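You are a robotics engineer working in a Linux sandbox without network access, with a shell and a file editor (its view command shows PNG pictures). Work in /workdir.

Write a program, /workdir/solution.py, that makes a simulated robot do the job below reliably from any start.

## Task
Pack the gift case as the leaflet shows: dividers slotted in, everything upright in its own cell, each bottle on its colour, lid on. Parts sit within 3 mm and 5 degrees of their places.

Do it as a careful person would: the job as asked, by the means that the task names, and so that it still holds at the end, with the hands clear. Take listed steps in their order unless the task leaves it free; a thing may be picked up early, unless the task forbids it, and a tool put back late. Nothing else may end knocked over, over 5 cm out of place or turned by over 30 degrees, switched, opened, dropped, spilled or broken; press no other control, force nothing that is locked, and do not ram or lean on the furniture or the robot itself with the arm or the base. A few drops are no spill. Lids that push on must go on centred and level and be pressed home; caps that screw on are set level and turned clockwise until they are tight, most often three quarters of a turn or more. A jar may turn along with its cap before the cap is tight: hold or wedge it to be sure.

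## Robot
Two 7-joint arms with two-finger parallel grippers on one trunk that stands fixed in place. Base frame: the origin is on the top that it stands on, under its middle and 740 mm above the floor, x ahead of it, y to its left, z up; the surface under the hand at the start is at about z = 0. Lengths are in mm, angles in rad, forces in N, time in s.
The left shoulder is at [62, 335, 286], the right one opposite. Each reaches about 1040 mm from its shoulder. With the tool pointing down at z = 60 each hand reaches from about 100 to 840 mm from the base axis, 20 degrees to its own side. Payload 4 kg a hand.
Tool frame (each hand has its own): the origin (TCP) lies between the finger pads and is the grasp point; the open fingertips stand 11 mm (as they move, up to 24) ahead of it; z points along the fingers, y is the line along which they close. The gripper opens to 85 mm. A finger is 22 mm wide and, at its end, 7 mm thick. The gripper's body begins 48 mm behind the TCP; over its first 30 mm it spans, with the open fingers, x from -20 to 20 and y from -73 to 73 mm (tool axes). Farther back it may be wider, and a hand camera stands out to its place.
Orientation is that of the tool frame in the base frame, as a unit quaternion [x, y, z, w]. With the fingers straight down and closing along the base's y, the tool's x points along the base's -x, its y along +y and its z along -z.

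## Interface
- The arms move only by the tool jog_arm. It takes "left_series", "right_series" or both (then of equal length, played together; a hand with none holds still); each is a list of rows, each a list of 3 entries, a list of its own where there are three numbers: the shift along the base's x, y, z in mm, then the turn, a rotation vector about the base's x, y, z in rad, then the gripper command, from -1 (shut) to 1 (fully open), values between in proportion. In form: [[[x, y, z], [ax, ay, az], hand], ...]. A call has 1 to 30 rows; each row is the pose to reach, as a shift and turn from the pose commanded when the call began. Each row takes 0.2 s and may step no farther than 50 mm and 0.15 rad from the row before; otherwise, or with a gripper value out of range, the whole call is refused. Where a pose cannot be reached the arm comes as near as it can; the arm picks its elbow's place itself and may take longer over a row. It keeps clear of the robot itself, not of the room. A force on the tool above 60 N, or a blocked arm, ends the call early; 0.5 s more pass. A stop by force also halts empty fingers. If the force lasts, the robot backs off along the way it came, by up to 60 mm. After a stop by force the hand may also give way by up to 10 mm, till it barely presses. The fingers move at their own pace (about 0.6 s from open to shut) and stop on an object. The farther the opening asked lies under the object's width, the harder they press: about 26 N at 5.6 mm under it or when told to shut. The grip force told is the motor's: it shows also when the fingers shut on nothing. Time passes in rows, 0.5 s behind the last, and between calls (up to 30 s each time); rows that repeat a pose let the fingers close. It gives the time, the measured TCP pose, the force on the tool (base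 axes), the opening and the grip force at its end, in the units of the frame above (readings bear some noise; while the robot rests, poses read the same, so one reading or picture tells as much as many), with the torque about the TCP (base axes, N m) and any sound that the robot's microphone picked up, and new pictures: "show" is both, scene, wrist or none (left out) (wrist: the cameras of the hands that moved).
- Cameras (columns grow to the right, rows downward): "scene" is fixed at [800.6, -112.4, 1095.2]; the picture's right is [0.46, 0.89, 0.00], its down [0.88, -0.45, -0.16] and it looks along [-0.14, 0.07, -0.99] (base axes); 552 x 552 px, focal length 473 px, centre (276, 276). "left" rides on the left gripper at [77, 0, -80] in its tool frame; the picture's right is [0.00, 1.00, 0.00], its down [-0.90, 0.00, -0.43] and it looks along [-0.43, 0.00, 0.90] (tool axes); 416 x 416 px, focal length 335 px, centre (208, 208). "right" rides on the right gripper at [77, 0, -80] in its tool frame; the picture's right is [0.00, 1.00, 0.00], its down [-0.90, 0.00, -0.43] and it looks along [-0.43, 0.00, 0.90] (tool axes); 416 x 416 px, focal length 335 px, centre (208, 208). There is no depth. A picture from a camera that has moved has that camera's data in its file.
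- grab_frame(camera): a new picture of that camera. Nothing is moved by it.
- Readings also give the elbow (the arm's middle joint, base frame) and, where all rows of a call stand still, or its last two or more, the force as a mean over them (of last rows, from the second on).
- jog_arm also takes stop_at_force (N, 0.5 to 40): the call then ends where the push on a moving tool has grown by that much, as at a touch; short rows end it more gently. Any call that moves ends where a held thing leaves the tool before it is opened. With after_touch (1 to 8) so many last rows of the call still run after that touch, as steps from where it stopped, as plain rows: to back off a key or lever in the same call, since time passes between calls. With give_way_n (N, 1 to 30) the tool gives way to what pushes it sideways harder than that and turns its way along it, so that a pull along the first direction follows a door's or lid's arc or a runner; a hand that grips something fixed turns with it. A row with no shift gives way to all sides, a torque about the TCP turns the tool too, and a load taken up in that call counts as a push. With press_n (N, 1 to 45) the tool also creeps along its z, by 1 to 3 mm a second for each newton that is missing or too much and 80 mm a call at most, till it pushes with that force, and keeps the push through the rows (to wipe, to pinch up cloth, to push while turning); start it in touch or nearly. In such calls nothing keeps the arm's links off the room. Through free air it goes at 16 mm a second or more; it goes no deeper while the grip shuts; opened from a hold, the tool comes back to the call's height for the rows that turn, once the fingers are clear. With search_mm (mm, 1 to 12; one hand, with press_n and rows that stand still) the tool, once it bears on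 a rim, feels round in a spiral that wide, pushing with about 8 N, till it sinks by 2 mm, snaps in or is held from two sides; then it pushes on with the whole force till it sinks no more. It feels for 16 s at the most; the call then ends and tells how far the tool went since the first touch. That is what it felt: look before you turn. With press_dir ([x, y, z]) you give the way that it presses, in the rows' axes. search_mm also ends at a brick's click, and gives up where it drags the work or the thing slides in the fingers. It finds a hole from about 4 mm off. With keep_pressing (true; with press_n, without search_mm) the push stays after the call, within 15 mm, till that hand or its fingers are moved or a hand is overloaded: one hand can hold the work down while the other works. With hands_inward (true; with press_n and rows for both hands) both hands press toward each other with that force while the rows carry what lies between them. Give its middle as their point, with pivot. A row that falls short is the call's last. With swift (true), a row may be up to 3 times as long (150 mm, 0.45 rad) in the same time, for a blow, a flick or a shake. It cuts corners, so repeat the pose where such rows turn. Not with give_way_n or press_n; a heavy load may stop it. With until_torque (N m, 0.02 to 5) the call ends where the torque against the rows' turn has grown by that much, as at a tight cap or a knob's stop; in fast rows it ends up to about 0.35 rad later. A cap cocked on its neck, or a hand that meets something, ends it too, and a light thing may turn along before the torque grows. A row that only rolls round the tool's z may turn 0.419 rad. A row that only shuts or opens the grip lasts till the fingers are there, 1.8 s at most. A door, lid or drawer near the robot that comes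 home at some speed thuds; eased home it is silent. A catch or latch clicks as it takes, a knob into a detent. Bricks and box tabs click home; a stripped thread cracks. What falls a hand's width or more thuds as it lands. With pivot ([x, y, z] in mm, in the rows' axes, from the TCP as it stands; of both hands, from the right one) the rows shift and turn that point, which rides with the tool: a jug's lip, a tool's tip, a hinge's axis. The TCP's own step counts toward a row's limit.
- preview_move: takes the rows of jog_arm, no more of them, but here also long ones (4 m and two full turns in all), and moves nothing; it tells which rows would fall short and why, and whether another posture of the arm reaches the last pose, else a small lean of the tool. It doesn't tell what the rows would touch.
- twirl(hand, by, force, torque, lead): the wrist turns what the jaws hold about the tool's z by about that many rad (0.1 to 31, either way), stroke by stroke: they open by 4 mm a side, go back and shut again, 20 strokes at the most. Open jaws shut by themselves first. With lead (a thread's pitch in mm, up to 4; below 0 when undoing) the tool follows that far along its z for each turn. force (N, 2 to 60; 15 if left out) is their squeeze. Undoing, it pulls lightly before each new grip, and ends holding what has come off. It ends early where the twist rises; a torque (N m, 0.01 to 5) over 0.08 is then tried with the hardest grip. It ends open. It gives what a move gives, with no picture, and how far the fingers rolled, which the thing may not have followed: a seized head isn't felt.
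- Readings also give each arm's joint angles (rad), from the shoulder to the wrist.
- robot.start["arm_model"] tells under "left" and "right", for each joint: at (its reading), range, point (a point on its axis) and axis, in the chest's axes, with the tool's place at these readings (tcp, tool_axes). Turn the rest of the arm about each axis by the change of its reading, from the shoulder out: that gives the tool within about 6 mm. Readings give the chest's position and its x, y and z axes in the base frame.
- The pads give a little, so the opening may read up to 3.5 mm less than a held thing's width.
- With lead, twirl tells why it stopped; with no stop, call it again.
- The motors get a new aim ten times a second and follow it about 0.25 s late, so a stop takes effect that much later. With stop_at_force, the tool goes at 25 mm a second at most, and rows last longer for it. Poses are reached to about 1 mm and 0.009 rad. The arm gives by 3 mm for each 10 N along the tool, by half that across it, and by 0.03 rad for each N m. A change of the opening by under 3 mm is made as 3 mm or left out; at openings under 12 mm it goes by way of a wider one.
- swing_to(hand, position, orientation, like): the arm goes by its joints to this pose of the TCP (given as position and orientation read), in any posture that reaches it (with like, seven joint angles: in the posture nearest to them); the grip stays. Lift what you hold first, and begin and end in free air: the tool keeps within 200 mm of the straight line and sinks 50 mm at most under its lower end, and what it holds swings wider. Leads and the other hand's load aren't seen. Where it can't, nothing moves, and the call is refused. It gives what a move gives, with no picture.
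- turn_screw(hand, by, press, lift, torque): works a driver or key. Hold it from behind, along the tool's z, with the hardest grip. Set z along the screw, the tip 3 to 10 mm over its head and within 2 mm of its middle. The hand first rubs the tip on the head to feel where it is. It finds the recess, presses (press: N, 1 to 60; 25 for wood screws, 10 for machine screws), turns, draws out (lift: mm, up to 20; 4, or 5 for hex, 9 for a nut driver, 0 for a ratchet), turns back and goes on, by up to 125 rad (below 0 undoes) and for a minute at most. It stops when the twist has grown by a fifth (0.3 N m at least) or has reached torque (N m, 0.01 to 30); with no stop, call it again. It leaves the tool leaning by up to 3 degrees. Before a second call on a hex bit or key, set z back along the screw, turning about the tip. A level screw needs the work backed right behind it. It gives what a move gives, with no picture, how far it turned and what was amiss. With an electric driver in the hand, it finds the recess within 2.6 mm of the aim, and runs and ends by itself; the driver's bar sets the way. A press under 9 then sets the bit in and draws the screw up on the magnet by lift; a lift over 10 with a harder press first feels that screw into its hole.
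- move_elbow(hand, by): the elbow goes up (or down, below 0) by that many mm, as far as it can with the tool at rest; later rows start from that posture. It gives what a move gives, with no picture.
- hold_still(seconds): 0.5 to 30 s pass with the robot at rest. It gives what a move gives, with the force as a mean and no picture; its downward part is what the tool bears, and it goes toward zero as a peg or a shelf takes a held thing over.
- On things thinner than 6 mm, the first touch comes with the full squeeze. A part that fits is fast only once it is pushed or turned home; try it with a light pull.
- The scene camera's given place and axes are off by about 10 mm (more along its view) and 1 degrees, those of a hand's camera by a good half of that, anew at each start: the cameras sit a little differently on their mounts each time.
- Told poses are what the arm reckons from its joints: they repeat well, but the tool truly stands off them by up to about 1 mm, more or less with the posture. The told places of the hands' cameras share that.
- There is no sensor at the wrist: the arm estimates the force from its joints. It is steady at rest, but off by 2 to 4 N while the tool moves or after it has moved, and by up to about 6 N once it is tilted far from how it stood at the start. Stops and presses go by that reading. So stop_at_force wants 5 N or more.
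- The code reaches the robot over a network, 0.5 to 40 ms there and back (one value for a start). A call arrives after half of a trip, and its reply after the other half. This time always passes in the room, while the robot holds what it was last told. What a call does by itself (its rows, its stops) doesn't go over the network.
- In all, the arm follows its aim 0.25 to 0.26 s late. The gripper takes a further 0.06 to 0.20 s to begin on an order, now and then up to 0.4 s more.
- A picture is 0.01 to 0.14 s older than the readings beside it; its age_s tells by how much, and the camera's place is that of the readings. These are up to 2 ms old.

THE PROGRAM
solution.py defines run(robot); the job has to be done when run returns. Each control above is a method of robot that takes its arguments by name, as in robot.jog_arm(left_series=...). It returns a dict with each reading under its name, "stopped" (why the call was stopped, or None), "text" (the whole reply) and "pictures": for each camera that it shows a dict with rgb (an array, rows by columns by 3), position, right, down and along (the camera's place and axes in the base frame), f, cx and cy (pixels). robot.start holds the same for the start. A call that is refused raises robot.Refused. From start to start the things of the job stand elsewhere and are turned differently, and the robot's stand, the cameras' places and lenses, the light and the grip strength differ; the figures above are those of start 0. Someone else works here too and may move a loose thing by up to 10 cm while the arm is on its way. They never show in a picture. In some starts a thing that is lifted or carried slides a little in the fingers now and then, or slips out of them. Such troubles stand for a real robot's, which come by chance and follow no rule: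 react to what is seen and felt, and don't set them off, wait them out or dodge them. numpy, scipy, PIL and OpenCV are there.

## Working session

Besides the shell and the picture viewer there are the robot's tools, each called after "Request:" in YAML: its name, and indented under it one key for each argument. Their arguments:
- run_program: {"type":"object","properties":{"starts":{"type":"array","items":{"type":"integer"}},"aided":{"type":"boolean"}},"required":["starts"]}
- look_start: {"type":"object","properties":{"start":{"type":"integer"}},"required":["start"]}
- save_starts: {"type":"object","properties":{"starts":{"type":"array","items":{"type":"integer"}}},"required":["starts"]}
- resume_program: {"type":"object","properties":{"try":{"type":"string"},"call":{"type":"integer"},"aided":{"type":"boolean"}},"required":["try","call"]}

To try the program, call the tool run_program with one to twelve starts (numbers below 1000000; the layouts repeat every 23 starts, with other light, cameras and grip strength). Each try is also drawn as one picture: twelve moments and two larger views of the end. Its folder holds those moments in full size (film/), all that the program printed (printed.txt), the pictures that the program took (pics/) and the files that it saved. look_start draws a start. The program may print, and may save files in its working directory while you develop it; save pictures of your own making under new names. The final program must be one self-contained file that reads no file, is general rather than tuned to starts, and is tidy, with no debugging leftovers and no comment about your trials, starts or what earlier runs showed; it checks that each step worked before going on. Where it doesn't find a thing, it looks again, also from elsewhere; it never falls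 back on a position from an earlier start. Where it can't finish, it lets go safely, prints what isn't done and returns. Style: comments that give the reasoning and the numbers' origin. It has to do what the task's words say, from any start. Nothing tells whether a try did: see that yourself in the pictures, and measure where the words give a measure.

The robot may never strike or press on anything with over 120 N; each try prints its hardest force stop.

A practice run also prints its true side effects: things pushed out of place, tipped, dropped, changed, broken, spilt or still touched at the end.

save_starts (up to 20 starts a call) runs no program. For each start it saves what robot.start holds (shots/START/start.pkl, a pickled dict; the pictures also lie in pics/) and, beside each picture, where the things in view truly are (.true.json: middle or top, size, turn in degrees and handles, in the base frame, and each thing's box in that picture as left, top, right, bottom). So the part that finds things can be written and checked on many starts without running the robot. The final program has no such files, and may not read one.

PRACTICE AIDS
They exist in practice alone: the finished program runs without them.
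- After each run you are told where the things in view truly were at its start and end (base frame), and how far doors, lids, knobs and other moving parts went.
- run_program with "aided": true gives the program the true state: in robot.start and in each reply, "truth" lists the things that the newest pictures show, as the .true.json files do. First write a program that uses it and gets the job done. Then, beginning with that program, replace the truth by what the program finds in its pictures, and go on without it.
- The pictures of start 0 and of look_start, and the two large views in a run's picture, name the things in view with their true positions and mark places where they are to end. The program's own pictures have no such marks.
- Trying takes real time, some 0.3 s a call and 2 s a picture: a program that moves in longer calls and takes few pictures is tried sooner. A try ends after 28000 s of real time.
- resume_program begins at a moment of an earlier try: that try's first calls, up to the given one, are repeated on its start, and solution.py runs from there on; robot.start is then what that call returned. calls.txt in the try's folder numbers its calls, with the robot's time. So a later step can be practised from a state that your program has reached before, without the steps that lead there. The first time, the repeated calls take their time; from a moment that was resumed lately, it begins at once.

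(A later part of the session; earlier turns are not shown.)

```bash
cd /workdir && cat src/20* src/25*
```

```text
# ------------------------------------------------------------------------------------------
# Shapes: the edges that a camera can see of a thing, and the solids that hide other edges
# ------------------------------------------------------------------------------------------

def line(start, end, step=3.0):
    """Samples along an edge: rows of a point and the edge's direction there."""
    start, end = np.array(start, float), np.array(end, float)
    count = max(2, round(np.linalg.norm(end - start) / step))
    points = start + np.outer((np.arange(count) + 0.5) / count, end - start)
    return np.hstack([points, np.tile(unit(end - start), (count, 1))])


def circle(x, y, z, radius, count=32):
    angle = np.arange(count) * 2 * np.pi / count
    cos, sin = np.cos(angle), np.sin(angle)
    return np.c_[x + radius * cos, y + radius * sin, 0 * cos + z, -sin, cos, 0 * cos]


def rectangle(half_x, half_y, z, step=3.0):
    corners = [(-half_x, -half_y, z), (half_x, -half_y, z), (half_x, half_y, z), (-half_x, half_y, z)]
    return np.vstack([line(corners[k - 1], corners[k], step) for k in range(4)])


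def moved(frame, edges):
    return np.hstack([carry(frame, edges[:, :3]), edges[:, 3:] @ frame[:3, :3].T])


class Box:
    """A solid between two corners of a frame."""

    def __init__(self, low, high, frame=np.eye(4)):
        self.low, self.high, self.frame = np.minimum(low, high), np.maximum(low, high), frame
        self.middle = carry(frame, (self.low + self.high) / 2)

    def within(self, frame):
        return Box(self.low, self.high, frame @ self.frame)

    def span(self, start, step):
        """Where lines start + t * step, in the box's own frame, enter and leave it."""
        step = np.where(abs(step) < 1e-9, 1e-9, step)
        one, other = (self.low - start) / step, (self.high - start) / step
        return np.minimum(one, other).max(1), np.maximum(one, other).min(1)

    def distance(self, points):
        """From the nearest of some points to the box; below 0 if that point lies inside."""
        own = carry(inverse(self.frame), points)
        beyond = np.maximum(self.low - own, own - self.high)
        return (np.linalg.norm(np.maximum(beyond, 0), axis=1) + np.minimum(beyond.max(1), 0)).min()

    def hides(self, points, eye):
        """Whether the lines from points to an eye run through the solid for more than a graze."""
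        own = inverse(self.frame)
        start = carry(own, points)
        enter, leave = self.span(start, unit(carry(own, eye) - start))
        return np.minimum(leave, np.linalg.norm(points - eye, axis=1)) - np.maximum(enter, 0) > 1.0


class Cylinder(Box):
    """A solid round a frame's z axis."""

    def __init__(self, radius, bottom, top, frame=np.eye(4)):
        super().__init__((-radius, -radius, bottom), (radius, radius, top), frame)

    def within(self, frame):
        return Cylinder(self.high[0], self.low[2], self.high[2], frame @ self.frame)

    def span(self, start, step):
        enter, leave = super().span(start, step)
        a = (step[:, :2] ** 2).sum(1) + 1e-12
        middle = -(start[:, :2] * step[:, :2]).sum(1) / a
        square = middle ** 2 - ((start[:, :2] ** 2).sum(1) - self.high[0] ** 2) / a
        half = np.sqrt(np.maximum(square, 0))
        return np.maximum(enter, middle - half), np.minimum(leave, middle + half)


class Shape:
    """A rigid thing in its own frame. Its `outline` edges are rounded or faint, so they count
    only where they stand out against the background."""

    def __init__(self, edges, solids=(), outline=()):
        self.edges, self.solids = np.vstack([*edges, *outline]), list(solids)
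        self.outline = np.arange(len(self.edges)) >= sum(map(len, edges))

    def within(self, frame):
        edges = moved(frame, self.edges)
        return Shape([edges[~self.outline]], [solid.within(frame) for solid in self.solids],
                     [edges[self.outline]])

    def __add__(self, other):
        return Shape([self.edges[~self.outline], other.edges[~other.outline]], self.solids + other.solids,
                     [self.edges[self.outline], other.edges[other.outline]])

    def shows(self, eye):
        """Which edges count from a viewpoint that is given in the shape's frame."""
        shown = np.ones(len(self.edges), bool)
        points = self.edges[self.outline, :3]
        for solid in self.solids if len(points) else ():
            shown[self.outline] &= ~solid.hides(points, 2 * points - eye)
        return shown


# ------------------------------------------------------------------------------------------
# The parts. Sizes in mm are measured on the parts themselves. Each part's frame lies in the
# middle of its foot, with x along its length and z up.
# ------------------------------------------------------------------------------------------

MAT = 8.0       # the top of the mat that everything stands on
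FLOOR = 6.0     # the case's floor, above its foot
SHOULDER = 28.0  # the step that the lid comes to rest on
RIM = 50.0
PITCH = 45.0    # from cell to cell
CROSSINGS = PITCH * np.array([-1.5, -0.5, 0.5, 1.5])  # the short dividers' places along the case
DIVIDER_HEIGHT = 56.0
HOLDER = 14.0   # the height of the blocks that the dividers stand between
SIDES = (-1, 1)


def split(half, gaps, clear):
    """The stretches of -half..half that stay `clear` away from each gap."""
    ends = [-half, *[gap + side * clear for gap in gaps for side in SIDES], half]
    return list(zip(ends[::2], ends[1::2]))


def case_shape(dots):
    """Inner walls 222 x 87 with grooves 3.8 wide, a bevelled rim, a lip of 237 x 102 that takes
    the lid, and a body of 244 x 109."""
    edges = [*dots, rectangle(111, 43.5, FLOOR, 6)]
    solids = [Box((-122, -54.5, 0), (122, 54.5, FLOOR - 0.5))]
    for side in SIDES:
        for offset in (-1.9, 1.9):
            feet = [(x + offset, side * 43.5) for x in CROSSINGS] + [(side * 111, offset)]
            edges += [line((*foot, FLOOR + 3), (*foot, RIM - 6), 4) for foot in feet]
        for inner, outer, top in ((0, 11, SHOULDER), (0, 7.3, RIM - 9), (0, 5.2, RIM - 3), (1.1, 5.2, RIM - 0.5)):
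            solids += [Box((-111 - outer, side * (43.5 + inner), 0), (111 + outer, side * (43.5 + outer), top)),
                       Box((side * (111 + inner), -43.5 - outer, 0), (side * (111 + outer), 43.5 + outer, top))]
    outline = [rectangle(111 + out, 43.5 + out, z, 4)
               for out, z in ((5.2, RIM - 0.5), (7.3, RIM - 9), (10.9, SHOULDER), (10.9, 0))]
    return Shape(edges, solids, outline)


def divider_shape(half, slots, slots_up):
    """A board 3 thick. Its slots are 3.8 wide and reach half way; on their side all corners
    are tapered over 6 mm, which the edges leave out."""
    top = DIVIDER_HEIGHT
    slotted, plain, inward = (top, 0, -1) if slots_up else (0, top, 1)
    edges = []
    for y in (-1.5, 1.5):
        edges.append(line((-half, y, plain), (half, y, plain)))
        edges += [line((a, y, slotted), (b, y, slotted)) for a, b in split(half - 3, slots, 5)]
        edges += [line((side * half, y, plain), (side * half, y, slotted + 6 * inward), 2) for side in SIDES]
        edges += [line((x + side * 1.9, y, top / 2), (x + side * 1.9, y, slotted + 6 * inward))
                  for x in slots for side in SIDES]
    edges += [line((side * half, -1, plain), (side * half, 1, plain)) for side in SIDES]
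    return Shape(edges, [Box((-half, -1.5, 0), (half, 1.5, top))])


def lid_shape():
    """A box of 244 x 109 x 78, with a handle of 70 x 14 x 18 whose edges are rounded."""
    corners = [line((a * 122, b * 54.5, 0), (a * 122, b * 54.5, 78)) for a in SIDES for b in SIDES]
    return Shape([rectangle(122, 54.5, 78), rectangle(122, 54.5, 0), *corners],
                 [Box((-122, -54.5, 0), (122, 54.5, 78)), Box((-35, -7, 78), (35, 7, 96))])


class Thing:
    """Something on the mat. `marks` are the level edges that it is searched by, and `half` is
    half the size of its footprint."""

    proof = 0.5     # the share of its edges that must be found for it to count as seen
    frame = None    # where it was last seen
    fallen = False  # whether it then lay or leaned


class Case(Thing):
    """The case with what is packed in it. Bottles hide its dots, but the dividers' tops stay in sight."""

    name, half = "case", np.array([122, 54.5])
    proof = 0.65  # in its grain, even a wrong pose finds half of the edges

    def __init__(self, parts):
        self.parts = parts
        self.dots = {part: circle(*place_of(part.seat), 15.7) for part in parts
                     if isinstance(part, Item) and part.name != "measure"}
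        self.empty = case_shape(self.dots.values())

    @property
    def shape(self):
        return sum((Shape([part.top], part.shape.solids).within(part.seat) for part in self.parts if part.packed),
                   self.empty)

    @property
    def marks(self):
        return np.vstack([rectangle(114, 46.5, RIM, 2), *[dot for part, dot in self.dots.items() if not part.packed],
                          *[moved(part.seat, part.top) for part in self.parts if part.packed]])


class Part(Thing):
    """A thing to pack. Heights of its foot count from its seat, which is a pose in the case."""

    depth = 16     # from its top down to the fingertips
    release = 0    # the height that it is lowered to before the fingers let go
    push = 10      # N; well above the 2 to 4 N by which the force reading errs
    aim = 0.6      # how closely it is lined up: a cell leaves a bottle 1.5 mm a side
    squeeze = 0    # the opening asked for in order to hold it
    swing = 0.04   # how far it is apt to pivot between the fingers
    top = np.zeros((0, 6))  # the edges that it adds to the case's
    packed = False

    def __init__(self, name, shape, marks, half, seat):
        self.name, self.shape, self.seat = name, shape, seat
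        self.marks, self.half = np.vstack(marks), np.array(half, float)

    @property
    def grip(self):
        """Where the TCP is when it is held from above."""
        return (self.height - self.depth + fingertip(self.width)) * UP

    def facing(self, frame, yaw):
        """The same pose or its half turn, whichever has its x axis nearer to a yaw."""
        return frame @ upright(0, 0, 0, np.pi * np.round((yaw - yaw_of(frame)) / np.pi))


class Divider(Part):
    height, width, opening = DIVIDER_HEIGHT, 3, 14  # the lid may stand just 25 mm from a divider
    aim = 0.35                                      # the grooves leave it 0.5 mm at each end
    entry, entered = RIM - FLOOR, RIM - FLOOR - 6   # it first meets the case; it is in the grooves

    def __init__(self, name, half, slots, slots_up, blocks, seat):
        marks = [line((-half, y, self.height), (half, y, self.height), 2) for y in (-1.5, 1.5)]
        # Crosswise marks beyond the ends count against an edge that runs on.
        marks += [line((side * x, -2, self.height), (side * x, 2, self.height), 1.5)
                  for side in SIDES for x in np.arange(half, half + 12, 3)]
        super().__init__(name, divider_shape(half, slots, slots_up), marks, (half, 1.5), seat)
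        self.top = self.shape.edges[self.shape.edges[:, 2] == self.height]
        self.holder = [Box((side * blocks - 6, -8, 0), (side * blocks + 6, 8, HOLDER)) for side in SIDES]


class LongDivider(Divider):
    def __init__(self):
        super().__init__("long divider", 113.5, CROSSINGS, True, 75, upright(0, 0, FLOOR))


class ShortDivider(Divider):
    """It is held right over the crossing, so the fingertips must stop above the long divider.
    From there it slides down its grooves."""

    entry, release = DIVIDER_HEIGHT, Part.depth + 1

    def __init__(self, number, x):
        super().__init__(f"short divider {number}", 46, [0], False, 25, upright(x, 0, FLOOR, np.pi / 2))


class Item(Part):
    """A bottle, the tube or the measure, as a stack of cylinders (radius, bottom, top). All three
    end in a top of 28 mm: a cap or cork with a chamfer of 1 mm, or the measure's sharp rim."""

    width, opening = 28, 40
    entry, entered = DIVIDER_HEIGHT, RIM - FLOOR - 6
    swing = 0.008  # it hangs plumb under the grip

    def __init__(self, name, column, row, stack, colours, hollow=False):
        self.height, self.colours = stack[-1][2] + 1, colours
        top = [circle(0, 0, self.height - 0.3, radius) for radius in (11.5, 14.5)] if hollow else [
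            circle(0, 0, self.height - 0.5, 13.7)]
        outline = [circle(0, 0, z, radius, 48) for radius, low, high in stack
                   for z in np.linspace(low, high, round((high - low) / 3) + 1)]
        solids = [Cylinder(radius - 0.1, low, high) for radius, low, high in stack]
        super().__init__(name, Shape(top, [*solids, Cylinder(10, 0, self.height - 1)], outline),
                         [circle(0, 0, self.height, 14, 64)], (stack[0][0],) * 2,
                         upright(column * PITCH, row * PITCH / 2, FLOOR))

    def facing(self, frame, yaw):
        return upright(*place_of(frame), yaw)


class Tube(Item):
    """Card and cork, which the full grip would crush."""

    squeeze = Item.width - 2.5  # about 7 N


class Lid(Part):
    height, width, opening = 96, 14, 36
    entry, entered = RIM - SHOULDER, RIM - SHOULDER - 6
    proof = 0.7              # the open case alone bears out half of its edges
    release, push = -10, 20  # it is pressed home; the arm gives by 6 mm under that force

    def __init__(self):
        super().__init__("lid", lid_shape(), [rectangle(122, 54.5, 78), rectangle(35, 7, 94, 1)], (122, 54.5),
                         upright(0, 0, SHOULDER))


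def leaflet():
    """The parts in the leaflet's order. Row 1 is the one with the black dot. The colours are
    those of an item's side and of its top in an evenly exposed picture."""
    parts = [LongDivider()] + [ShortDivider(k + 1, x) for k, x in enumerate(CROSSINGS)]
    parts += [Item("measure", 0, -1, [(18, 0, 1), (14.5, 69, 85)], [(86, 88, 90), (200, 200, 200)], True),
              Tube("recipe tube", 0, 1, [(16.6, 1, 67), (14, 72, 89)], [(30, 30, 30), (210, 175, 130)])]
    parts += [Item(name + " bottle", column, row, [(19.5, 4, 62), (14, 77, 93)], colours)
              for name, column, row, *colours in (
                  ("green", 2, 1, (48, 78, 51), (100, 180, 120)),
                  ("yellow", 1, 1, (131, 118, 40), (250, 245, 115)),
                  ("orange", -1, 1, (160, 93, 46), (250, 165, 85)),
                  ("red", -2, 1, (106, 44, 46), (220, 92, 100)),
                  ("blue", 2, -1, (79, 91, 140), (135, 162, 245)),
                  ("purple", 1, -1, (73, 44, 71), (145, 90, 155)),
                  ("brown", -1, -1, (81, 57, 45), (168, 112, 90)),
                  ("cream", -2, -1, (134, 123, 106), (252, 248, 228)))]
    return parts + [Lid()]
```

```bash
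cd /workdir && cat src/30* 
```

```text
# ------------------------------------------------------------------------------------------
# Vision: things are first searched for in top-down maps, then fitted edge by edge
# ------------------------------------------------------------------------------------------

# A hand camera's place in its tool frame as the robot's data sheet gives it (columns: the
# picture's right, its down, its line of sight). The true mount is calibrated at run time.
NOMINAL_MOUNT = pose((77, 0, -80), [[0, -0.9022, -0.4314], [1, 0, 0], [0, -0.4314, 0.9022]])


def fingers(opening):
    """The fingers in the tool frame, with 2 mm to spare for the doubt about the mount."""
    tip = fingertip(opening) + 2
    inner = max(opening / 2 - 2, 0)
    return [box for side in (-1, 1) for box in (
        Box((-13, side * inner, -20), (13, side * (opening / 2 + 15), tip)),
        Box((-22, side * inner, -80), (22, side * (opening / 2 + 45), tip - 38)))]


def fingertip(opening):
    """How far the tips stand ahead of the TCP: 24 mm when shut, 11 mm when fully open."""
    return 24 - 13 * (opening / 85) ** 2


class View:
    """A hand camera's picture together with the pose that it was taken from."""

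    def __init__(self, hand, reply):
        picture = reply["pictures"][hand.side]
        # The camera's axes are told with more digits than the tool's quaternion.
        axes = np.array([picture["right"], picture["down"], picture["along"]]).T
        self.tool = pose(reply[hand.side + "_position"],
                         Rotation.from_matrix(axes @ NOMINAL_MOUNT[:3, :3].T).as_matrix())
        self.hand = hand
        self.rgb = np.asarray(picture["rgb"], np.float32)
        # Exposure differs between cameras, so edges are judged at a common brightness.
        gain = np.clip(128 / (self.rgb.mean() + 1), 0.7, 3.0)
        self.smooth = cv2.GaussianBlur(self.rgb * np.float32(gain), (0, 0), 0.7)
        self.focal = picture["f"]
        self.centre = np.array([picture["cx"], picture["cy"]]) - 0.5
        self.fingers = [box.within(self.tool) for box in fingers(reply[hand.side + "_width"])]

    @property
    def camera(self):
        return self.tool @ self.hand.mount

    def project(self, points, camera=None):
        camera = self.camera if camera is None else camera
        local = (points - camera[:3, 3]) @ camera[:3, :3]
        return local[..., :2] / np.maximum(local[..., 2:], 1.0) * self.focal + self.centre

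    def sees(self, points, solids=(), camera=None):
        camera = self.camera if camera is None else camera
        pixels = self.project(points, camera)
        seen = ((pixels > 3) & (pixels < np.array(self.rgb.shape[1::-1]) - 4)).all(1)
        for solid in [*self.fingers, *solids]:
            if seen.any():
                seen[seen] = ~solid.hides(points[seen], camera[:3, 3])
        return seen

    def colours(self, points, solids=()):
        """The colours at those of the points that are in sight."""
        pixels = np.round(self.project(points[self.sees(points, solids)])).astype(int)
        return self.rgb[pixels[:, 1], pixels[:, 0]]

    def find_edges(self, pixels, normals, reach):
        """For each pixel, the offset along its normal to the best edge within reach (NaN: none)."""
        step = 0.25
        offsets = np.arange(-reach - 1, reach + 1 + step / 2, step)
        profile = 0
        for aside in (-1.2, 0, 1.2):  # three parallel lines average the grain out
            start = pixels + aside * normals[:, ::-1] * (1, -1)
            grid = (start[:, None] + offsets[:, None] * normals[:, None]).astype(np.float32)
            profile = profile + cv2.remap(self.smooth, grid, None, cv2.INTER_CUBIC,
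                                          borderMode=cv2.BORDER_REPLICATE) / 3
        slope = np.linalg.norm(profile[:, 4:] - profile[:, :-4], axis=2)  # per pixel
        offsets = offsets[4:-4]
        before, here, after = slope[:, :-4], slope[:, 2:-2], slope[:, 4:]
        peak = (here >= slope[:, 1:-3]) & (here >= slope[:, 3:-1]) & (here > 5)  # grain stays under 5
        merit = peak * here / (here + 15) * np.exp(-0.7 * (offsets / reach) ** 2)
        rows, best = np.arange(len(pixels)), merit.argmax(1)
        a, b, c = before[rows, best], here[rows, best], after[rows, best]
        fine = np.clip(step * (c - a) / np.maximum(2 * b - a - c, 1e-6), -step, step)
        return np.where(peak[rows, best], offsets[best] + fine, np.nan)


class Fit:
    """Fits parameters so that shapes' edges fall on the edges in pictures.

    `stage(x)` lists what is to be matched as (view, camera pose, shape, shape's pose). `doubt`
    is the standard deviation of each parameter about its start value. The search along each
    edge's normal narrows through `reaches` (pixels), and stray edges are weighted down.
    """

    def __init__(self, stage, start, doubt, reaches, solids=()):
        start, doubt = np.array(start, float), np.array(doubt, float)
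        self.stage, self.x = stage, start.copy()
        for reach in reaches:
            self.match(reach, solids)
            for _ in range(3):
                miss = self.misses(self.x)
                slopes = np.array([self.misses(self.x + 1e-3 * d) - miss for d in np.diag(doubt)]) * 1e3
                # Neighbouring samples err alike, so each counts as no better than 0.6 px.
                weighted = slopes / (1 + (3.5 * miss / reach) ** 2) ** 2 / max(0.6, reach / 3) ** 2
                normal = weighted @ slopes.T + np.eye(len(doubt))
                self.x = self.x - doubt * np.linalg.solve(
                    normal, weighted @ miss + (self.x - start) / doubt)
        self.match(2.0, solids)
        hits = np.split(abs(self.misses(self.x)) < 0.9, np.cumsum([len(m[0]) for m in self.matches])[:-1])
        self.hits = np.array([hit.sum() for hit in hits])

    def match(self, reach, solids):
        entries = self.stage(self.x)
        self.matches, self.in_sight = [], np.zeros(len(entries), int)
        for k, (view, camera, shape, frame) in enumerate(entries):
            blocking = [*solids] + [solid.within(where) for other, _, thing, where in entries
                                    if other is view for solid in thing.solids]
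            edges = moved(frame, shape.edges)
            pixels = view.project(edges[:, :3], camera)
            along = view.project(edges[:, :3] + edges[:, 3:], camera) - pixels
            # An edge seen almost end on (under 0.25 px a mm) has no usable direction.
            chosen = np.flatnonzero(shape.shows(carry(inverse(frame), camera[:3, 3]))
                                    & (np.linalg.norm(along, axis=1) > 0.25))
            chosen = chosen[view.sees(edges[chosen, :3], blocking, camera)]
            normals = unit(along[chosen, ::-1] * (1, -1))
            offsets = view.find_edges(pixels[chosen], normals, reach) if len(chosen) else np.zeros(0)
            found = ~np.isnan(offsets)
            targets = pixels[chosen] + offsets[:, None] * normals
            self.matches.append((shape.edges[chosen[found], :3], targets[found], normals[found]))
            self.in_sight[k] = len(chosen)

    def misses(self, x):
        return np.concatenate([
            ((view.project(carry(frame, points), camera) - targets) * normals).sum(1)
            for (view, camera, _, frame), (points, targets, normals) in zip(self.stage(x), self.matches)])

    def support(self, entries=slice(None)):
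        """The share of the edges in sight that the pictures bear out; 0 with too few in sight."""
        in_sight = self.in_sight[entries].sum()
        return self.hits[entries].sum() / in_sight if in_sight >= 12 else 0.0

    def least_support(self, entries):
        """The same for the worst of those entries that have a fair number of edges in sight."""
        return min([hits / count for hits, count in zip(self.hits[entries], self.in_sight[entries]) if count >= 60],
                   default=self.support(entries))


class EdgeMaps:
    """Several pictures' edges, laid on level planes over the table and averaged.

    Edges that lie in such a plane fall on each other, while all others smear out. A cell holds
    strength and direction as (cos 2a, sin 2a), so that light-dark and dark-light count alike.
    Edges are taken at every mm, and then pooled in cells of 2 mm.
    """

    def __init__(self, views, blur, xs=(260, 780), ys=(-600, 680)):
        self.views, self.blur, self.planes = views, blur, {}
        self.fine = np.stack(np.meshgrid(np.arange(*xs, 1.0), np.arange(*ys, 1.0), indexing="ij"), -1)
        self.grid = self.fine[::2, ::2]
        self.free = np.ones(self.grid.shape[:2], bool)

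    def plane(self, z):
        if z not in self.planes:
            size = self.fine.shape[:2]
            points = np.dstack([self.fine, np.full(size, z)])
            coarse = points[2::4, 2::4]
            total, count = np.zeros((*size, 2), np.float32), np.zeros(size, np.float32)
            for view in self.views:
                seen = view.sees(coarse.reshape(-1, 3)).reshape(coarse.shape[:2])
                if not seen.any():
                    continue
                seen = cv2.resize(cv2.erode(seen.astype(np.float32), np.ones((2, 2))), size[::-1])
                x, y, width, height = cv2.boundingRect((seen > 0).astype(np.uint8))
                window = np.s_[max(y - 2, 0):y + height + 2, max(x - 2, 0):x + width + 2]
                flat = cv2.remap(view.smooth, view.project(points[window]).astype(np.float32), None,
                                 cv2.INTER_LINEAR, borderMode=cv2.BORDER_REPLICATE)
                gx, gy = np.gradient(flat, axis=(0, 1))
                doubled = np.dstack([(gx * gx - gy * gy).sum(2), 2 * (gx * gy).sum(2)])
                strength = np.linalg.norm(doubled, axis=2, keepdims=True)
                total[window] += seen[window][..., None] * doubled / (strength + 8.0 ** 2)  # half at 8 levels a mm
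                count += seen
            self.planes[z] = cv2.GaussianBlur(total / (count[..., None] + 0.3), (0, 0), self.blur)[::2, ::2]
        return self.planes[z]

    def score(self, edges, yaw):
        """How well a thing's level edges match, from -1 to 1, if it stands on the mat in each cell."""
        edges = moved(upright(0, 0, MAT, yaw), edges)
        half = np.ceil(abs(edges[:, :2]).max(0) / 2).astype(int)
        total = 0
        for z in np.unique(edges[:, 2]):
            level = edges[edges[:, 2] == z]
            stencil = np.zeros((*(2 * half + 1), 2), np.float32)
            cells = np.round(level[:, :2] / 2).astype(int) + half
            np.add.at(stencil, tuple(cells.T),
                      np.c_[level[:, 4] ** 2 - level[:, 3] ** 2, -2 * level[:, 3] * level[:, 4]])
            padded = np.pad(self.plane(z), [(half[0],) * 2, (half[1],) * 2, (0, 0)])
            total = total + cv2.matchTemplate(padded, stencil, cv2.TM_CCORR)
        return total / len(edges)

    def occupy(self, thing):
        """Keeps later searches 12 mm clear of a thing's footprint."""
        own = (self.grid - place_of(thing.frame)[:2]) @ thing.frame[:2, :2]
        self.free &= (abs(own) > thing.half + 12).any(2)

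    def matches(self, edges, yaws, count, apart):
        """Yields the best matches as (score, pose), best first and `apart` mm from each other."""
        best, best_yaw = np.full(self.free.shape, -1.0), np.zeros(self.free.shape)
        for yaw in yaws:
            score = self.score(edges, yaw)
            best_yaw[score > best] = yaw
            best = np.maximum(best, score)
        for _ in range(count):
            best[~self.free] = -1
            cell = np.unravel_index(best.argmax(), best.shape)
            yield best[cell], upright(*self.grid[cell], MAT, best_yaw[cell])
            best[np.linalg.norm(self.grid - self.grid[cell], axis=2) < apart] = -1
```

```bash
cd /workdir && cat src/35* src/40*
```

```text
# ------------------------------------------------------------------------------------------
# The bench: where everything stands
# ------------------------------------------------------------------------------------------

TOLERANCE = 2.6  # the task's 3 mm, less what the measurement may err by


class Trouble(Exception):
    """A step cannot be done."""


class Missing(Trouble):
    def __init__(self, thing):
        super().__init__(f"the {thing.name} is not where it was last seen")
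        self.thing = thing


def tone(colours):
    """Colours on a scale where hue counts fully, and exposure by a third."""
    logs = np.log(np.asarray(colours, float) + 10)
    return logs - 0.65 * logs.mean(-1, keepdims=True)


def median_colour(samples):
    samples = np.vstack(samples)
    return np.median(samples, 0) if len(samples) else np.full(3, 128.0)


class Bench:
    def __init__(self):
        self.parts = leaflet()
        self.case, self.lid = Case(self.parts), self.parts[-1]
        self.holders = []  # they are fixed where the dividers first stand

    def loose(self, kind=Part):
        return [part for part in self.parts if isinstance(part, kind) and not part.packed]

    def seat(self, part):
        return self.case.frame @ part.seat

    def solids(self, *but):
        return [solid.within(thing.frame) for thing in [self.case, *self.loose()]
                if thing not in but and thing.frame is not None for solid in thing.shape.solids]

    def fit_pose(self, thing, views, frame, judged=slice(None)):
        """Measures a thing near a pose; gives its support in the `judged` views, and the new pose.
        The wider search is a second choice, since it can take one edge for another."""
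        doubt = ((4, 4, 4, 0.15, 0.08, 0.04) if thing.fallen else
                 (4, 4, 0.5, 1e-4, 1e-4, 1e-4 if isinstance(thing, Item) else 0.03))
        shape, solids, fits = thing.shape, self.solids(thing), []
        for reaches in ((4, 3, 2, 1.5), (14, 10, 7, 5, 3, 2, 1.5)):
            fits.append(Fit(lambda x: [(view, view.camera, shape, frame @ pose(x[:3], x[3:])) for view in views],
                            np.zeros(6), doubt, reaches, solids))
            if fits[-1].support(judged) > 0.7:
                break
        fit = max(fits, key=lambda fit: fit.support(judged))
        x = fit.x if thing.fallen else fit.x * (1, 1, 0, 0, 0, 1)
        LOG("refit", thing.name, len(fits), place_of(frame @ pose(x[:3])), fit.x, round(fit.support(judged), 2), fit.in_sight[-2:], fit.in_sight.sum())
        return fit.support(judged), frame @ pose(x[:3], x[3:])

    def refit(self, thing, views, frame=None, judged=slice(None), proof=0):
        """Updates a thing's pose from near where it was; false if it is not seen there."""
        support, frame = self.fit_pose(thing, views, thing.frame if frame is None else frame, judged)
        if support < max(proof, thing.proof):
            return False
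        thing.frame = frame
        return True

    def check_seat(self, part, views):
        """Counts a part as packed if it is seen in its seat, and as lost if it is not seen near it."""
        part.packed, part.fallen, part.frame = False, False, None
        if self.refit(part, views, self.seat(part)):
            part.packed = np.linalg.norm(self.misplacement(part, part.frame)[0]) < TOLERANCE
            LOG("   seated", self.misplacement(part, part.frame)[0], "tilt 0")

    def sight(self, part, frame, views, slides):
        """Measures the case together with a part in or above it, and gives the part's pose.

        Only their places relative to each other matter. The first view sets the frame; a second
        one, from the other arm, may be off by that arm's own error (0.7 mm, 4 mrad). Between pads
        or in grooves the part can only slide and pivot in its own plane; several starts are tried.
        """
        case, grip = self.case.shape, pose((part.height - part.depth / 2) * UP)

        def stage(x):
            cameras = [views[0].camera] + [view.camera @ pose(x[10:13], x[13:]) for view in views[1:]]
            placed = frame @ grip @ pose(x[4:7], x[7:10]) @ inverse(grip)
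            return [(view, camera, shape, where) for view, camera in zip(views, cameras)
                    for shape, where in ((case, upright(*x[:4])), (part.shape, placed))]

        of_case, of_part = np.s_[0::2], np.s_[1::2]
        doubt = [3, 3, 0.5, 0.02, 1.2, 0.5, 4, 0.003, part.swing, 0.002] + ([0.7] * 3 + [0.004] * 3) * len(views[1:])
        starts = [(0, slide, pivot) for pivot in (0, 0.04, -0.04) for slide in slides] + [(-4, 0, 0), (4, 0, 0)]
        solids, fits = self.solids(self.case, part) + views[0].fingers * len(views[1:]), []
        for along, slide, pivot in starts:
            start = np.zeros(len(doubt))
            start[[0, 1, 2, 3, 4, 6, 8]] = *place_of(self.case.frame), yaw_of(self.case.frame), along, slide, pivot
            fits.append(Fit(stage, start, doubt, (7, 5, 3, 2, 1.5, 1.5), solids))
            if min(fits[-1].support(of_case), fits[-1].support(of_part)) > 0.82:
                break
        # A later, less likely start has to do clearly better than the first.
        fit = max(fits, key=lambda fit: fit.support(of_case) + fit.support(of_part) + 0.03 * (fit is fits[0]))
        LOG("sight", len(fits), "sup", fit.hits / np.maximum(fit.in_sight, 1), fit.in_sight, "dcase", fit.x[:3] - place_of(self.case.frame), round(1e3 * (fit.x[3] - yaw_of(self.case.frame)), 1), "dpart", fit.x[4:7], (fit.x[7:10] * 1e3).round())
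        if fit.least_support(of_case) < 0.57:  # from this close: over 0.7 if right, mostly under 0.4 if wrong
            raise Missing(self.case)
        self.case.frame = upright(*fit.x[:2], MAT, fit.x[3])
        if fit.support(of_part) < part.proof:
            raise Missing(part)
        return raised(stage(fit.x)[1][3], MAT - fit.x[2])

    def misplacement(self, part, frame):
        """How a pose differs from a part's seat: its foot in the seat's axes, and its tilt."""
        offset = inverse(self.seat(part)) @ frame
        return place_of(offset), tilt_of(offset)

    def spot_case(self, views, yaws, rises=(0,)):
        """Where the empty case seems to be to cameras that are not calibrated, hence in blurred maps.
        To a camera that is off along its line of sight, it seems higher or lower as well."""
        maps = EdgeMaps(views, 2.5)
        score, frame = max(((score, raised(frame, rise)) for rise in rises for score, frame in maps.matches(
            moved(pose(rise * UP), self.case.marks), yaws, 1, 0)), key=lambda match: match[0])
        LOG("spot", score, place_of(frame), yaw_of(frame))
        # The black dot tells which way round it stands; the place across from it is white.
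        dark, light = (median_colour([view.colours(carry(frame, circle(0, row * PITCH / 2, FLOOR, 5)[:, :3]))
                                      for view in views]).sum() for row in (1, -1))
        return frame if dark < light else frame @ upright(0, 0, 0, np.pi)

    def calibrate(self, hand, around, others):
        """Fits a hand camera's mount together with the case; false if the pictures disagree.

        In pictures from `around` the case, an error of the mount turns with the hand while the
        case stays, which tells the two apart. Its first estimate is refined on the dots, which lie
        too far apart to be taken for each other, and then on all edges in all pictures.
        """
        hand.mount = NOMINAL_MOUNT
        yaws = yaw_of(self.case.frame) + np.linspace(-0.06, 0.06, 5)
        seeming = [self.spot_case([view], yaws, (-12, 0, 12)) for view in around]
        first = np.linalg.lstsq(np.vstack([np.c_[np.eye(3, 2), -view.camera[:3, :3]] for view in around]),
                                np.concatenate([place_of(frame) - MAT * UP for frame in seeming]), rcond=None)[0]
        x = [*first[:2], MAT, yaw_of(seeming[0]), *first[2:], 0, 0, 0]
        for views, shape, reaches in ((around, Shape(self.case.dots.values(), self.case.empty.solids), (10, 8, 5, 3, 2)),
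                                      (around + others, self.case.empty, (3, 2, 1.5, 1.5))):
            fit = Fit(lambda x: [(view, view.tool @ NOMINAL_MOUNT @ pose(x[4:7], x[7:]), shape, upright(*x[:4]))
                                 for view in views], x, [10, 10, 1, 0.05] + [6] * 3 + [0.015] * 3, reaches)
            x = fit.x
        LOG("calibrate", hand.side, x[:4], x[4:7], x[7:] * 1e3, round(fit.support(), 2), fit.least_support(np.s_[:len(around)]), first)
        if fit.least_support(np.s_[:len(around)]) < 0.75:
            return False
        hand.mount, self.case.frame = NOMINAL_MOUNT @ pose(x[4:7], x[7:]), upright(*x[:2], MAT, x[3])
        return True

    def find_case(self, views, maps):
        """Finds the case again; false if it is not seen. Nobody turns it right round."""
        if self.refit(self.case, views):
            return True
        yaws = yaw_of(self.case.frame) + np.arange(-1, 1, 0.02)
        return any(self.refit(self.case, views, frame)
                   for _, frame in maps.matches(self.case.marks, yaws, 12, 10))

    def find_lost(self, views, maps):
        """Searches the mat round the case for all parts that have no pose."""
        for thing in [self.case, *self.loose()]:
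            if thing.frame is not None:
                maps.occupy(thing)
        for kind in (Lid, Item, LongDivider, ShortDivider):
            lost = [part for part in self.loose(kind) if part.frame is None]
            if lost:
                (self.find_items if kind is Item else self.find_alike)(lost, views, maps)
        for part in self.loose(Divider):
            if part.frame is not None:
                self.note_holder(part)

    def note_holder(self, part):
        for block in (block.within(part.frame) for block in part.holder):
            if all(known.distance(block.middle[None]) > 0 for known in self.holders):
                self.holders.append(block)

    @property
    def rack(self):
        """The middle of the dividers' holders."""
        return np.mean([block.middle for block in self.holders], 0)

    def find_alike(self, parts, views, maps):
        """Gives upright parts of one oblong shape the best matches that a fit bears out."""
        yaws = np.arange(0, np.pi, 2.2 / parts[0].half[0])  # the ends stay within the maps' blur
        matches = maps.matches(parts[0].marks, yaws, len(parts) + 6, 15)
        for part in parts:
            # Two short dividers in line bear out almost two thirds of the long one.
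            if any(self.refit(part, views, frame, proof=0.7) for _, frame in matches):
                maps.occupy(part)

    def find_fallen(self, part, views):
        """Tries a divider at every lean, on the mat and on top of the holders, and keeps the best fit."""
        x, y, _ = self.rack
        maps = EdgeMaps(views, 2.0, (x - 160, x + 140), (y - 220, y + 220))
        views = [view for view in views if view.hand.side == "right"]
        part.fallen, found = True, []
        for roll in np.radians(np.arange(0, 106, 15)):
            for rest in (0, HOLDER):
                lowest = min(0, part.height * np.cos(roll)) - part.width / 2 * np.sin(roll)
                attitude = pose((rest - lowest) * UP, (roll, 0, 0))
                marks = moved(attitude, part.shape.edges)
                marks[:, 2] = 7 * np.round(marks[:, 2] / 7)  # so few planes do; they err by 2 mm at most
                yaws = np.arange(0, 2 * np.pi, 4 / part.half[0])
                found += [(score, frame @ attitude) for score, frame in maps.matches(marks, yaws, 2, 12)]
        fits = [self.fit_pose(part, views, frame) for _, frame in found if self.room(part, frame) > -6]
        support, frame = max([fit for fit in fits if self.room(part, fit[1]) > -1.3],
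                             key=lambda fit: fit[0], default=(0, None))
        LOG("fallen", support, frame)
        part.frame, part.fallen = (frame, True) if support > 0.6 else (None, False)

    def room(self, part, frame):
        """How far a part in a pose would stay from the mat and from the other things."""
        points = carry(frame, part.shape.edges[:, :3])
        return min(points[:, 2].min() - MAT, *[solid.distance(points) for solid in self.solids(part)])

    def find_items(self, items, views, maps):
        """Finds the round tops, and shares them out among the items by colour."""
        marks = np.vstack(list({item.height: item.marks for item in items}.values()))
        # True tops score 0.5 or more, anything else under 0.3.
        matches = list(maps.matches(marks, [0], len(items), 28))
        frames = [frame for score, frame in matches if score > 0.33]
        if not frames:
            return
        known = self.solids()
        seen = [self.colours_at(frame, views, known + [Cylinder(19.5, 0, 94, other) for other in frames
                                                       if other is not frame]) for frame in frames]
        apart = np.linalg.norm(tone(seen)[:, None] - tone([item.colours for item in items]), axis=3)
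        costs = apart @ (1.0, 0.5)  # tops are often overexposed
        LOG("tops", np.array([s for s, _ in matches]))
        pairs = list(zip(*linear_sum_assignment(costs)))
        LOG("costs", np.array([costs[a, b] for a, b in pairs]), "margin", min([costs[a, d] + costs[c, b] - costs[a, b] - costs[c, d] for a, b in pairs for c, d in pairs if a != c] or [9]).__round__(2))
        for found, item in pairs:
            items[item].frame = frames[found]
        for item in items:
            if item.frame is not None and self.refit(item, views):
                maps.occupy(item)
            else:
                item.frame = None

    @staticmethod
    def colours_at(frame, views, solids):
        """The colours of the side and the top of whichever item stands at a place."""
        sides, tops = [np.zeros((0, 3))], []
        for view in views:
            eye = carry(inverse(frame), place_of(view.camera))
            tops.append(view.colours(carry(frame, circle(0, 0, 90, 5, 8)[:, :3]), solids))
            if np.hypot(*eye[:2]) > 0.25 * eye[2]:  # from steeper above, the shoulder hides the label
                angles = np.arctan2(eye[1], eye[0]) + np.linspace(-0.7, 0.7, 5)
                points = [(14 * np.cos(angle), 14 * np.sin(angle), z) for angle in angles for z in range(12, 37, 6)]
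                sides.append(view.colours(carry(frame, points), solids))
        return median_colour(sides), median_colour(tops)

# ------------------------------------------------------------------------------------------
# The arms
# ------------------------------------------------------------------------------------------

POINTING_DOWN = pose(turn=np.diag([-1.0, 1.0, -1.0]))
CAMERA_TILT = 0.446    # between the line of sight and the fingers
WRIST_BACK = 310       # from the TCP to the wrist's centre, by the arm model
WRIST_REACH = 722      # from the shoulder to the wrist: 735 stretched out, less a margin
HEADINGS = (-0.25, 5.0)  # the wrist joint's range as a yaw of the left hand; mirrored for the right


def tool_pose(place, yaw, lean=0.0):
    """The fingers pointing down. At yaw 0 the camera is on the robot's side and looks away from
    it; a positive lean tips the line of sight toward the vertical."""
    return upright(*place, yaw) @ pose(turn=(0, lean, 0)) @ POINTING_DOWN


def gripper(width, opening):
    """Points all over the room that a hand takes up while it shuts on a width, in the tool frame:
    fingers 22 wide and 7 to 12.5 thick, knuckles, body and camera."""
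    back, across, along = np.meshgrid(np.arange(0, 140, 4), np.linspace(0, 1, 6), np.linspace(-1, 1, 7))
    inner = np.interp(back, (68, 72), (width / 2, 0))
    outer = np.interp(back, (0, 6, 38, 45, 58, 94, 120), [*opening / 2 + np.array([7, 12.5, 12.5, 31, 31]), 68, 45])
    half = np.c_[(along * np.interp(back, (38, 45, 94, 120), (11, 14, 20, 45))).ravel(),
                 (inner + across * (outer - inner)).ravel(), fingertip(width) - back.ravel()]
    camera = np.mgrid[55:101:5, -25:26:5, -105:-59:15].reshape(3, -1).T
    return np.vstack([half, half * (1, -1, 1), camera])


def pinched(held):
    """A pose in the tool frame, squared to the pads. They are flat and centre what they hold, so
    it can only slide and pivot between them."""
    y, z = np.array([0, np.sign(held[1, 1]), 0]), unit(held[:3, 2] * (1, 0, 1))
    return pose(place_of(held) * (1, 0, 1), np.c_[np.cross(y, z), y, z])


class Hand:
    """One arm. Moves are planned from the measured pose, so errors never add up."""

    def __init__(self, robot, side, readings):
        self.robot, self.side, self.readings = robot, side, readings
        self.sign = 1 if side == "left" else -1
        self.shoulder = np.array([62.0, self.sign * 335.0, 286.0])
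        self.mount = NOMINAL_MOUNT
        self.opening = 85.0
        self.wide = None  # while it grips: the opening that it came with
        self.held = None  # the pose of what it holds, in the tool frame

    def reading(self, name):
        return np.array(self.readings[f"{self.side}_{name}"], float)

    @property
    def tool(self):
        return pose(self.reading("position"), Rotation.from_quat(self.reading("orientation")).as_matrix())

    @property
    def empty(self):
        """The fingers meet each other, or nothing: the motor idles at under 1 N."""
        return self.reading("width") < 1 or self.reading("grip_force") < 2

    def heading(self, frame):
        """A tool pose's yaw, unwrapped so that its cut lies in the wrist's dead angle."""
        quaternion = Rotation.from_matrix((frame @ POINTING_DOWN)[:3, :3]).as_quat()
        middle = self.sign * np.mean(HEADINGS)
        return middle + wrap(2 * np.arctan2(quaternion[2], quaternion[3]) - middle)

    def stretch(self, frame):
        return np.linalg.norm(carry(frame, (0, 0, -WRIST_BACK)) - self.shoulder)

    def reaches(self, *frames):
        return all(self.stretch(frame) <= WRIST_REACH
                   and HEADINGS[0] <= self.sign * self.heading(frame) <= HEADINGS[1] for frame in frames)

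    def aimed(self, target, distance, yaw, slant, row=0.1):
        """The tool pose whose camera looks at a point from `slant` off the vertical. The point
        lies `row` rad above the picture's centre, since the fingers fill the lower corners."""
        frame = tool_pose((0, 0, 0), yaw, CAMERA_TILT - slant - row)
        sight = np.array([np.cos(yaw) * np.sin(slant), np.sin(yaw) * np.sin(slant), -np.cos(slant)])
        frame[:3, 3] = target - distance * sight - place_of(frame @ self.mount)
        return frame

    def call(self, control, **arguments):
        try:
            reply = getattr(self.robot, control)(**arguments)
        except self.robot.Refused as refusal:
            raise Trouble(f"the {self.side} arm refused a move: {refusal}") from refusal
        self.readings.update(reply)
        return reply

    def send(self, rows, **options):
        """Plays rows of (shift, turn) and gives the reply."""
        grip = self.opening / 42.5 - 1
        series = [[[float(v) for v in shift], [float(v) for v in turn], grip] for shift, turn in rows]
        reply = self.call("jog_arm", **{self.side + "_series": series}, **options)
        if self.held is not None and (self.empty or "left the tool" in (reply["stopped"] or "")):
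            self.held = None
            raise Trouble("it slipped out of the fingers")
        return reply

    def move(self, goal, step=45.0):
        """Goes straight to a pose through free air, starting and ending gently."""
        start = self.tool
        yaws = np.array([self.heading(start), self.heading(goal)])
        tilts = np.array([turn_between(tool_pose((0, 0, 0), yaw), frame)
                          for yaw, frame in zip(yaws, (start, goal))])
        places = np.array([place_of(start), place_of(goal)])
        angle = abs(yaws[1] - yaws[0]) + np.linalg.norm(tilts[1] - tilts[0])
        # A cosine ramp peaks at pi / 2 of its mean speed; a row may turn 0.15 rad at most.
        count = int(np.pi / 2 * max(np.linalg.norm(places[1] - places[0]) / step, angle / 0.14)) + 1
        path = []
        for share in (1 - np.cos(np.pi * np.arange(1, count + 1) / count)) / 2:
            mix = np.array([1 - share, share])
            path.append(pose(mix @ places, mix @ tilts) @ tool_pose((0, 0, 0), mix @ yaws))
        for first in range(0, count, 22):  # 22 rows stay under half a turn
            part = path[first:first + 22]
            reply = self.send([(place_of(f) - place_of(start), turn_between(start, f)) for f in part])
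            if reply["stopped"]:
                raise Trouble(f"the {self.side} arm was stopped: {reply['stopped']}")
            start = part[-1]
        if np.linalg.norm(place_of(self.tool) - places[1]) > 12:
            raise Trouble(f"the {self.side} arm cannot reach {np.round(places[1])}")

    def nudge(self, shift, turn=(0, 0, 0), step=4.0, touch=None):
        """A slow move from the commanded pose; true if it ended at a push of `touch` newtons."""
        count = min(30, int(max(np.linalg.norm(shift) / step, np.linalg.norm(turn) / 0.05)) + 1)
        rows = [(np.multiply(shift, k / count), np.multiply(turn, k / count)) for k in range(1, count + 1)]
        return bool(self.send(rows, **({"stop_at_force": touch} if touch else {}))["stopped"])

    def lower(self, goal, step=4.0, touch=6):
        """Goes slowly to a pose close by, feeling for obstacles; true if it met one."""
        return self.nudge(place_of(goal) - place_of(self.tool), step=step, touch=touch)

    def rise(self, height, step=25.0):
        if self.tool[2, 3] < height - 2:
            self.move(raised(self.tool, height - self.tool[2, 3]), step)

    def settle(self, held, goal, tolerance):
        """Brings a frame that rides with the tool to a goal, more finely than single moves can.

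        The arm makes no step under about 1 mm or 0.009 rad, but reads its pose far better. So each
        correction is made by way of a small detour, until a reading is good.
        """
        for _ in range(6):
            now = self.tool @ held
            shift, turn = place_of(goal) - place_of(now), turn_between(now, goal)
            LOG("     settle", shift, turn * 1e3)
            turn[abs(turn) < (0.007, 0.007, 0.004)] = 0
            if not turn.any() and np.hypot(*shift[:2]) < tolerance and abs(shift[2]) < 1.5:
                break
            shift -= np.cross(turn, place_of(now) - place_of(self.tool))
            shift[abs(shift) < (tolerance / 2, tolerance / 2, 0.7)] = 0
            # Under 1 mm, much of the error is the last move's chance, which the next won't repeat.
            shift -= np.clip(0.5 * shift, -0.3, 0.3)
            detour = shift - np.sign(shift) * (2, 2, 0) + UP, turn - 0.02 * np.sign(turn)
            self.send([detour, detour, (shift, turn)])

    def set_opening(self, opening):
        self.opening, self.held, self.wide = float(opening), None, None
        self.send([((0, 0, 0), (0, 0, 0))] * 3)

    def grasp(self, part, width):
        """Shuts the fingers on a part. The width that they come to shows whether it is there."""
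        opening = self.opening
        self.set_opening(part.squeeze)
        if self.empty or not -3.5 <= self.reading("width") - width <= 1.5:  # the pads give by 3.5 at most
            self.set_opening(opening)
            raise Missing(part)
        self.held, self.wide = inverse(self.tool) @ part.frame, opening

    def release(self):
        if self.wide:
            self.set_opening(self.wide)

    def look(self):
        """A picture is up to 0.14 s older than the readings, so it is taken after a pause."""
        return View(self, self.send([((0, 0, 0), (0, 0, 0))], show="wrist"))

    def resting_pose(self):
        """Out of the other arm's way, and well above the leaflet (275 mm high)."""
        return tool_pose((450, self.sign * 430, 340), self.sign * np.pi / 2)

    def rest(self):
        if np.linalg.norm(place_of(self.tool) - place_of(self.resting_pose())) > 5:
            self.rise(230)
            self.move(self.resting_pose())

    def unwind(self):
        """Swings to the resting pose in the elbow-up posture that HEADINGS holds for."""
        goal = self.resting_pose()
        posture = (-0.6, 0.45, -0.7, 1.4, 0.3, 1.5, 1.4)  # both arms read alike in mirrored postures
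        swing = dict(hand=self.side, position=place_of(goal).tolist(), like=list(posture),
                     orientation=Rotation.from_matrix(goal[:3, :3]).as_quat().tolist())
        try:
            self.call("swing_to", **swing)
        except Trouble:  # from nearer by, the swing is shorter
            self.move(pose(place_of(goal), self.tool[:3, :3]))
            self.call("swing_to", **swing)
```

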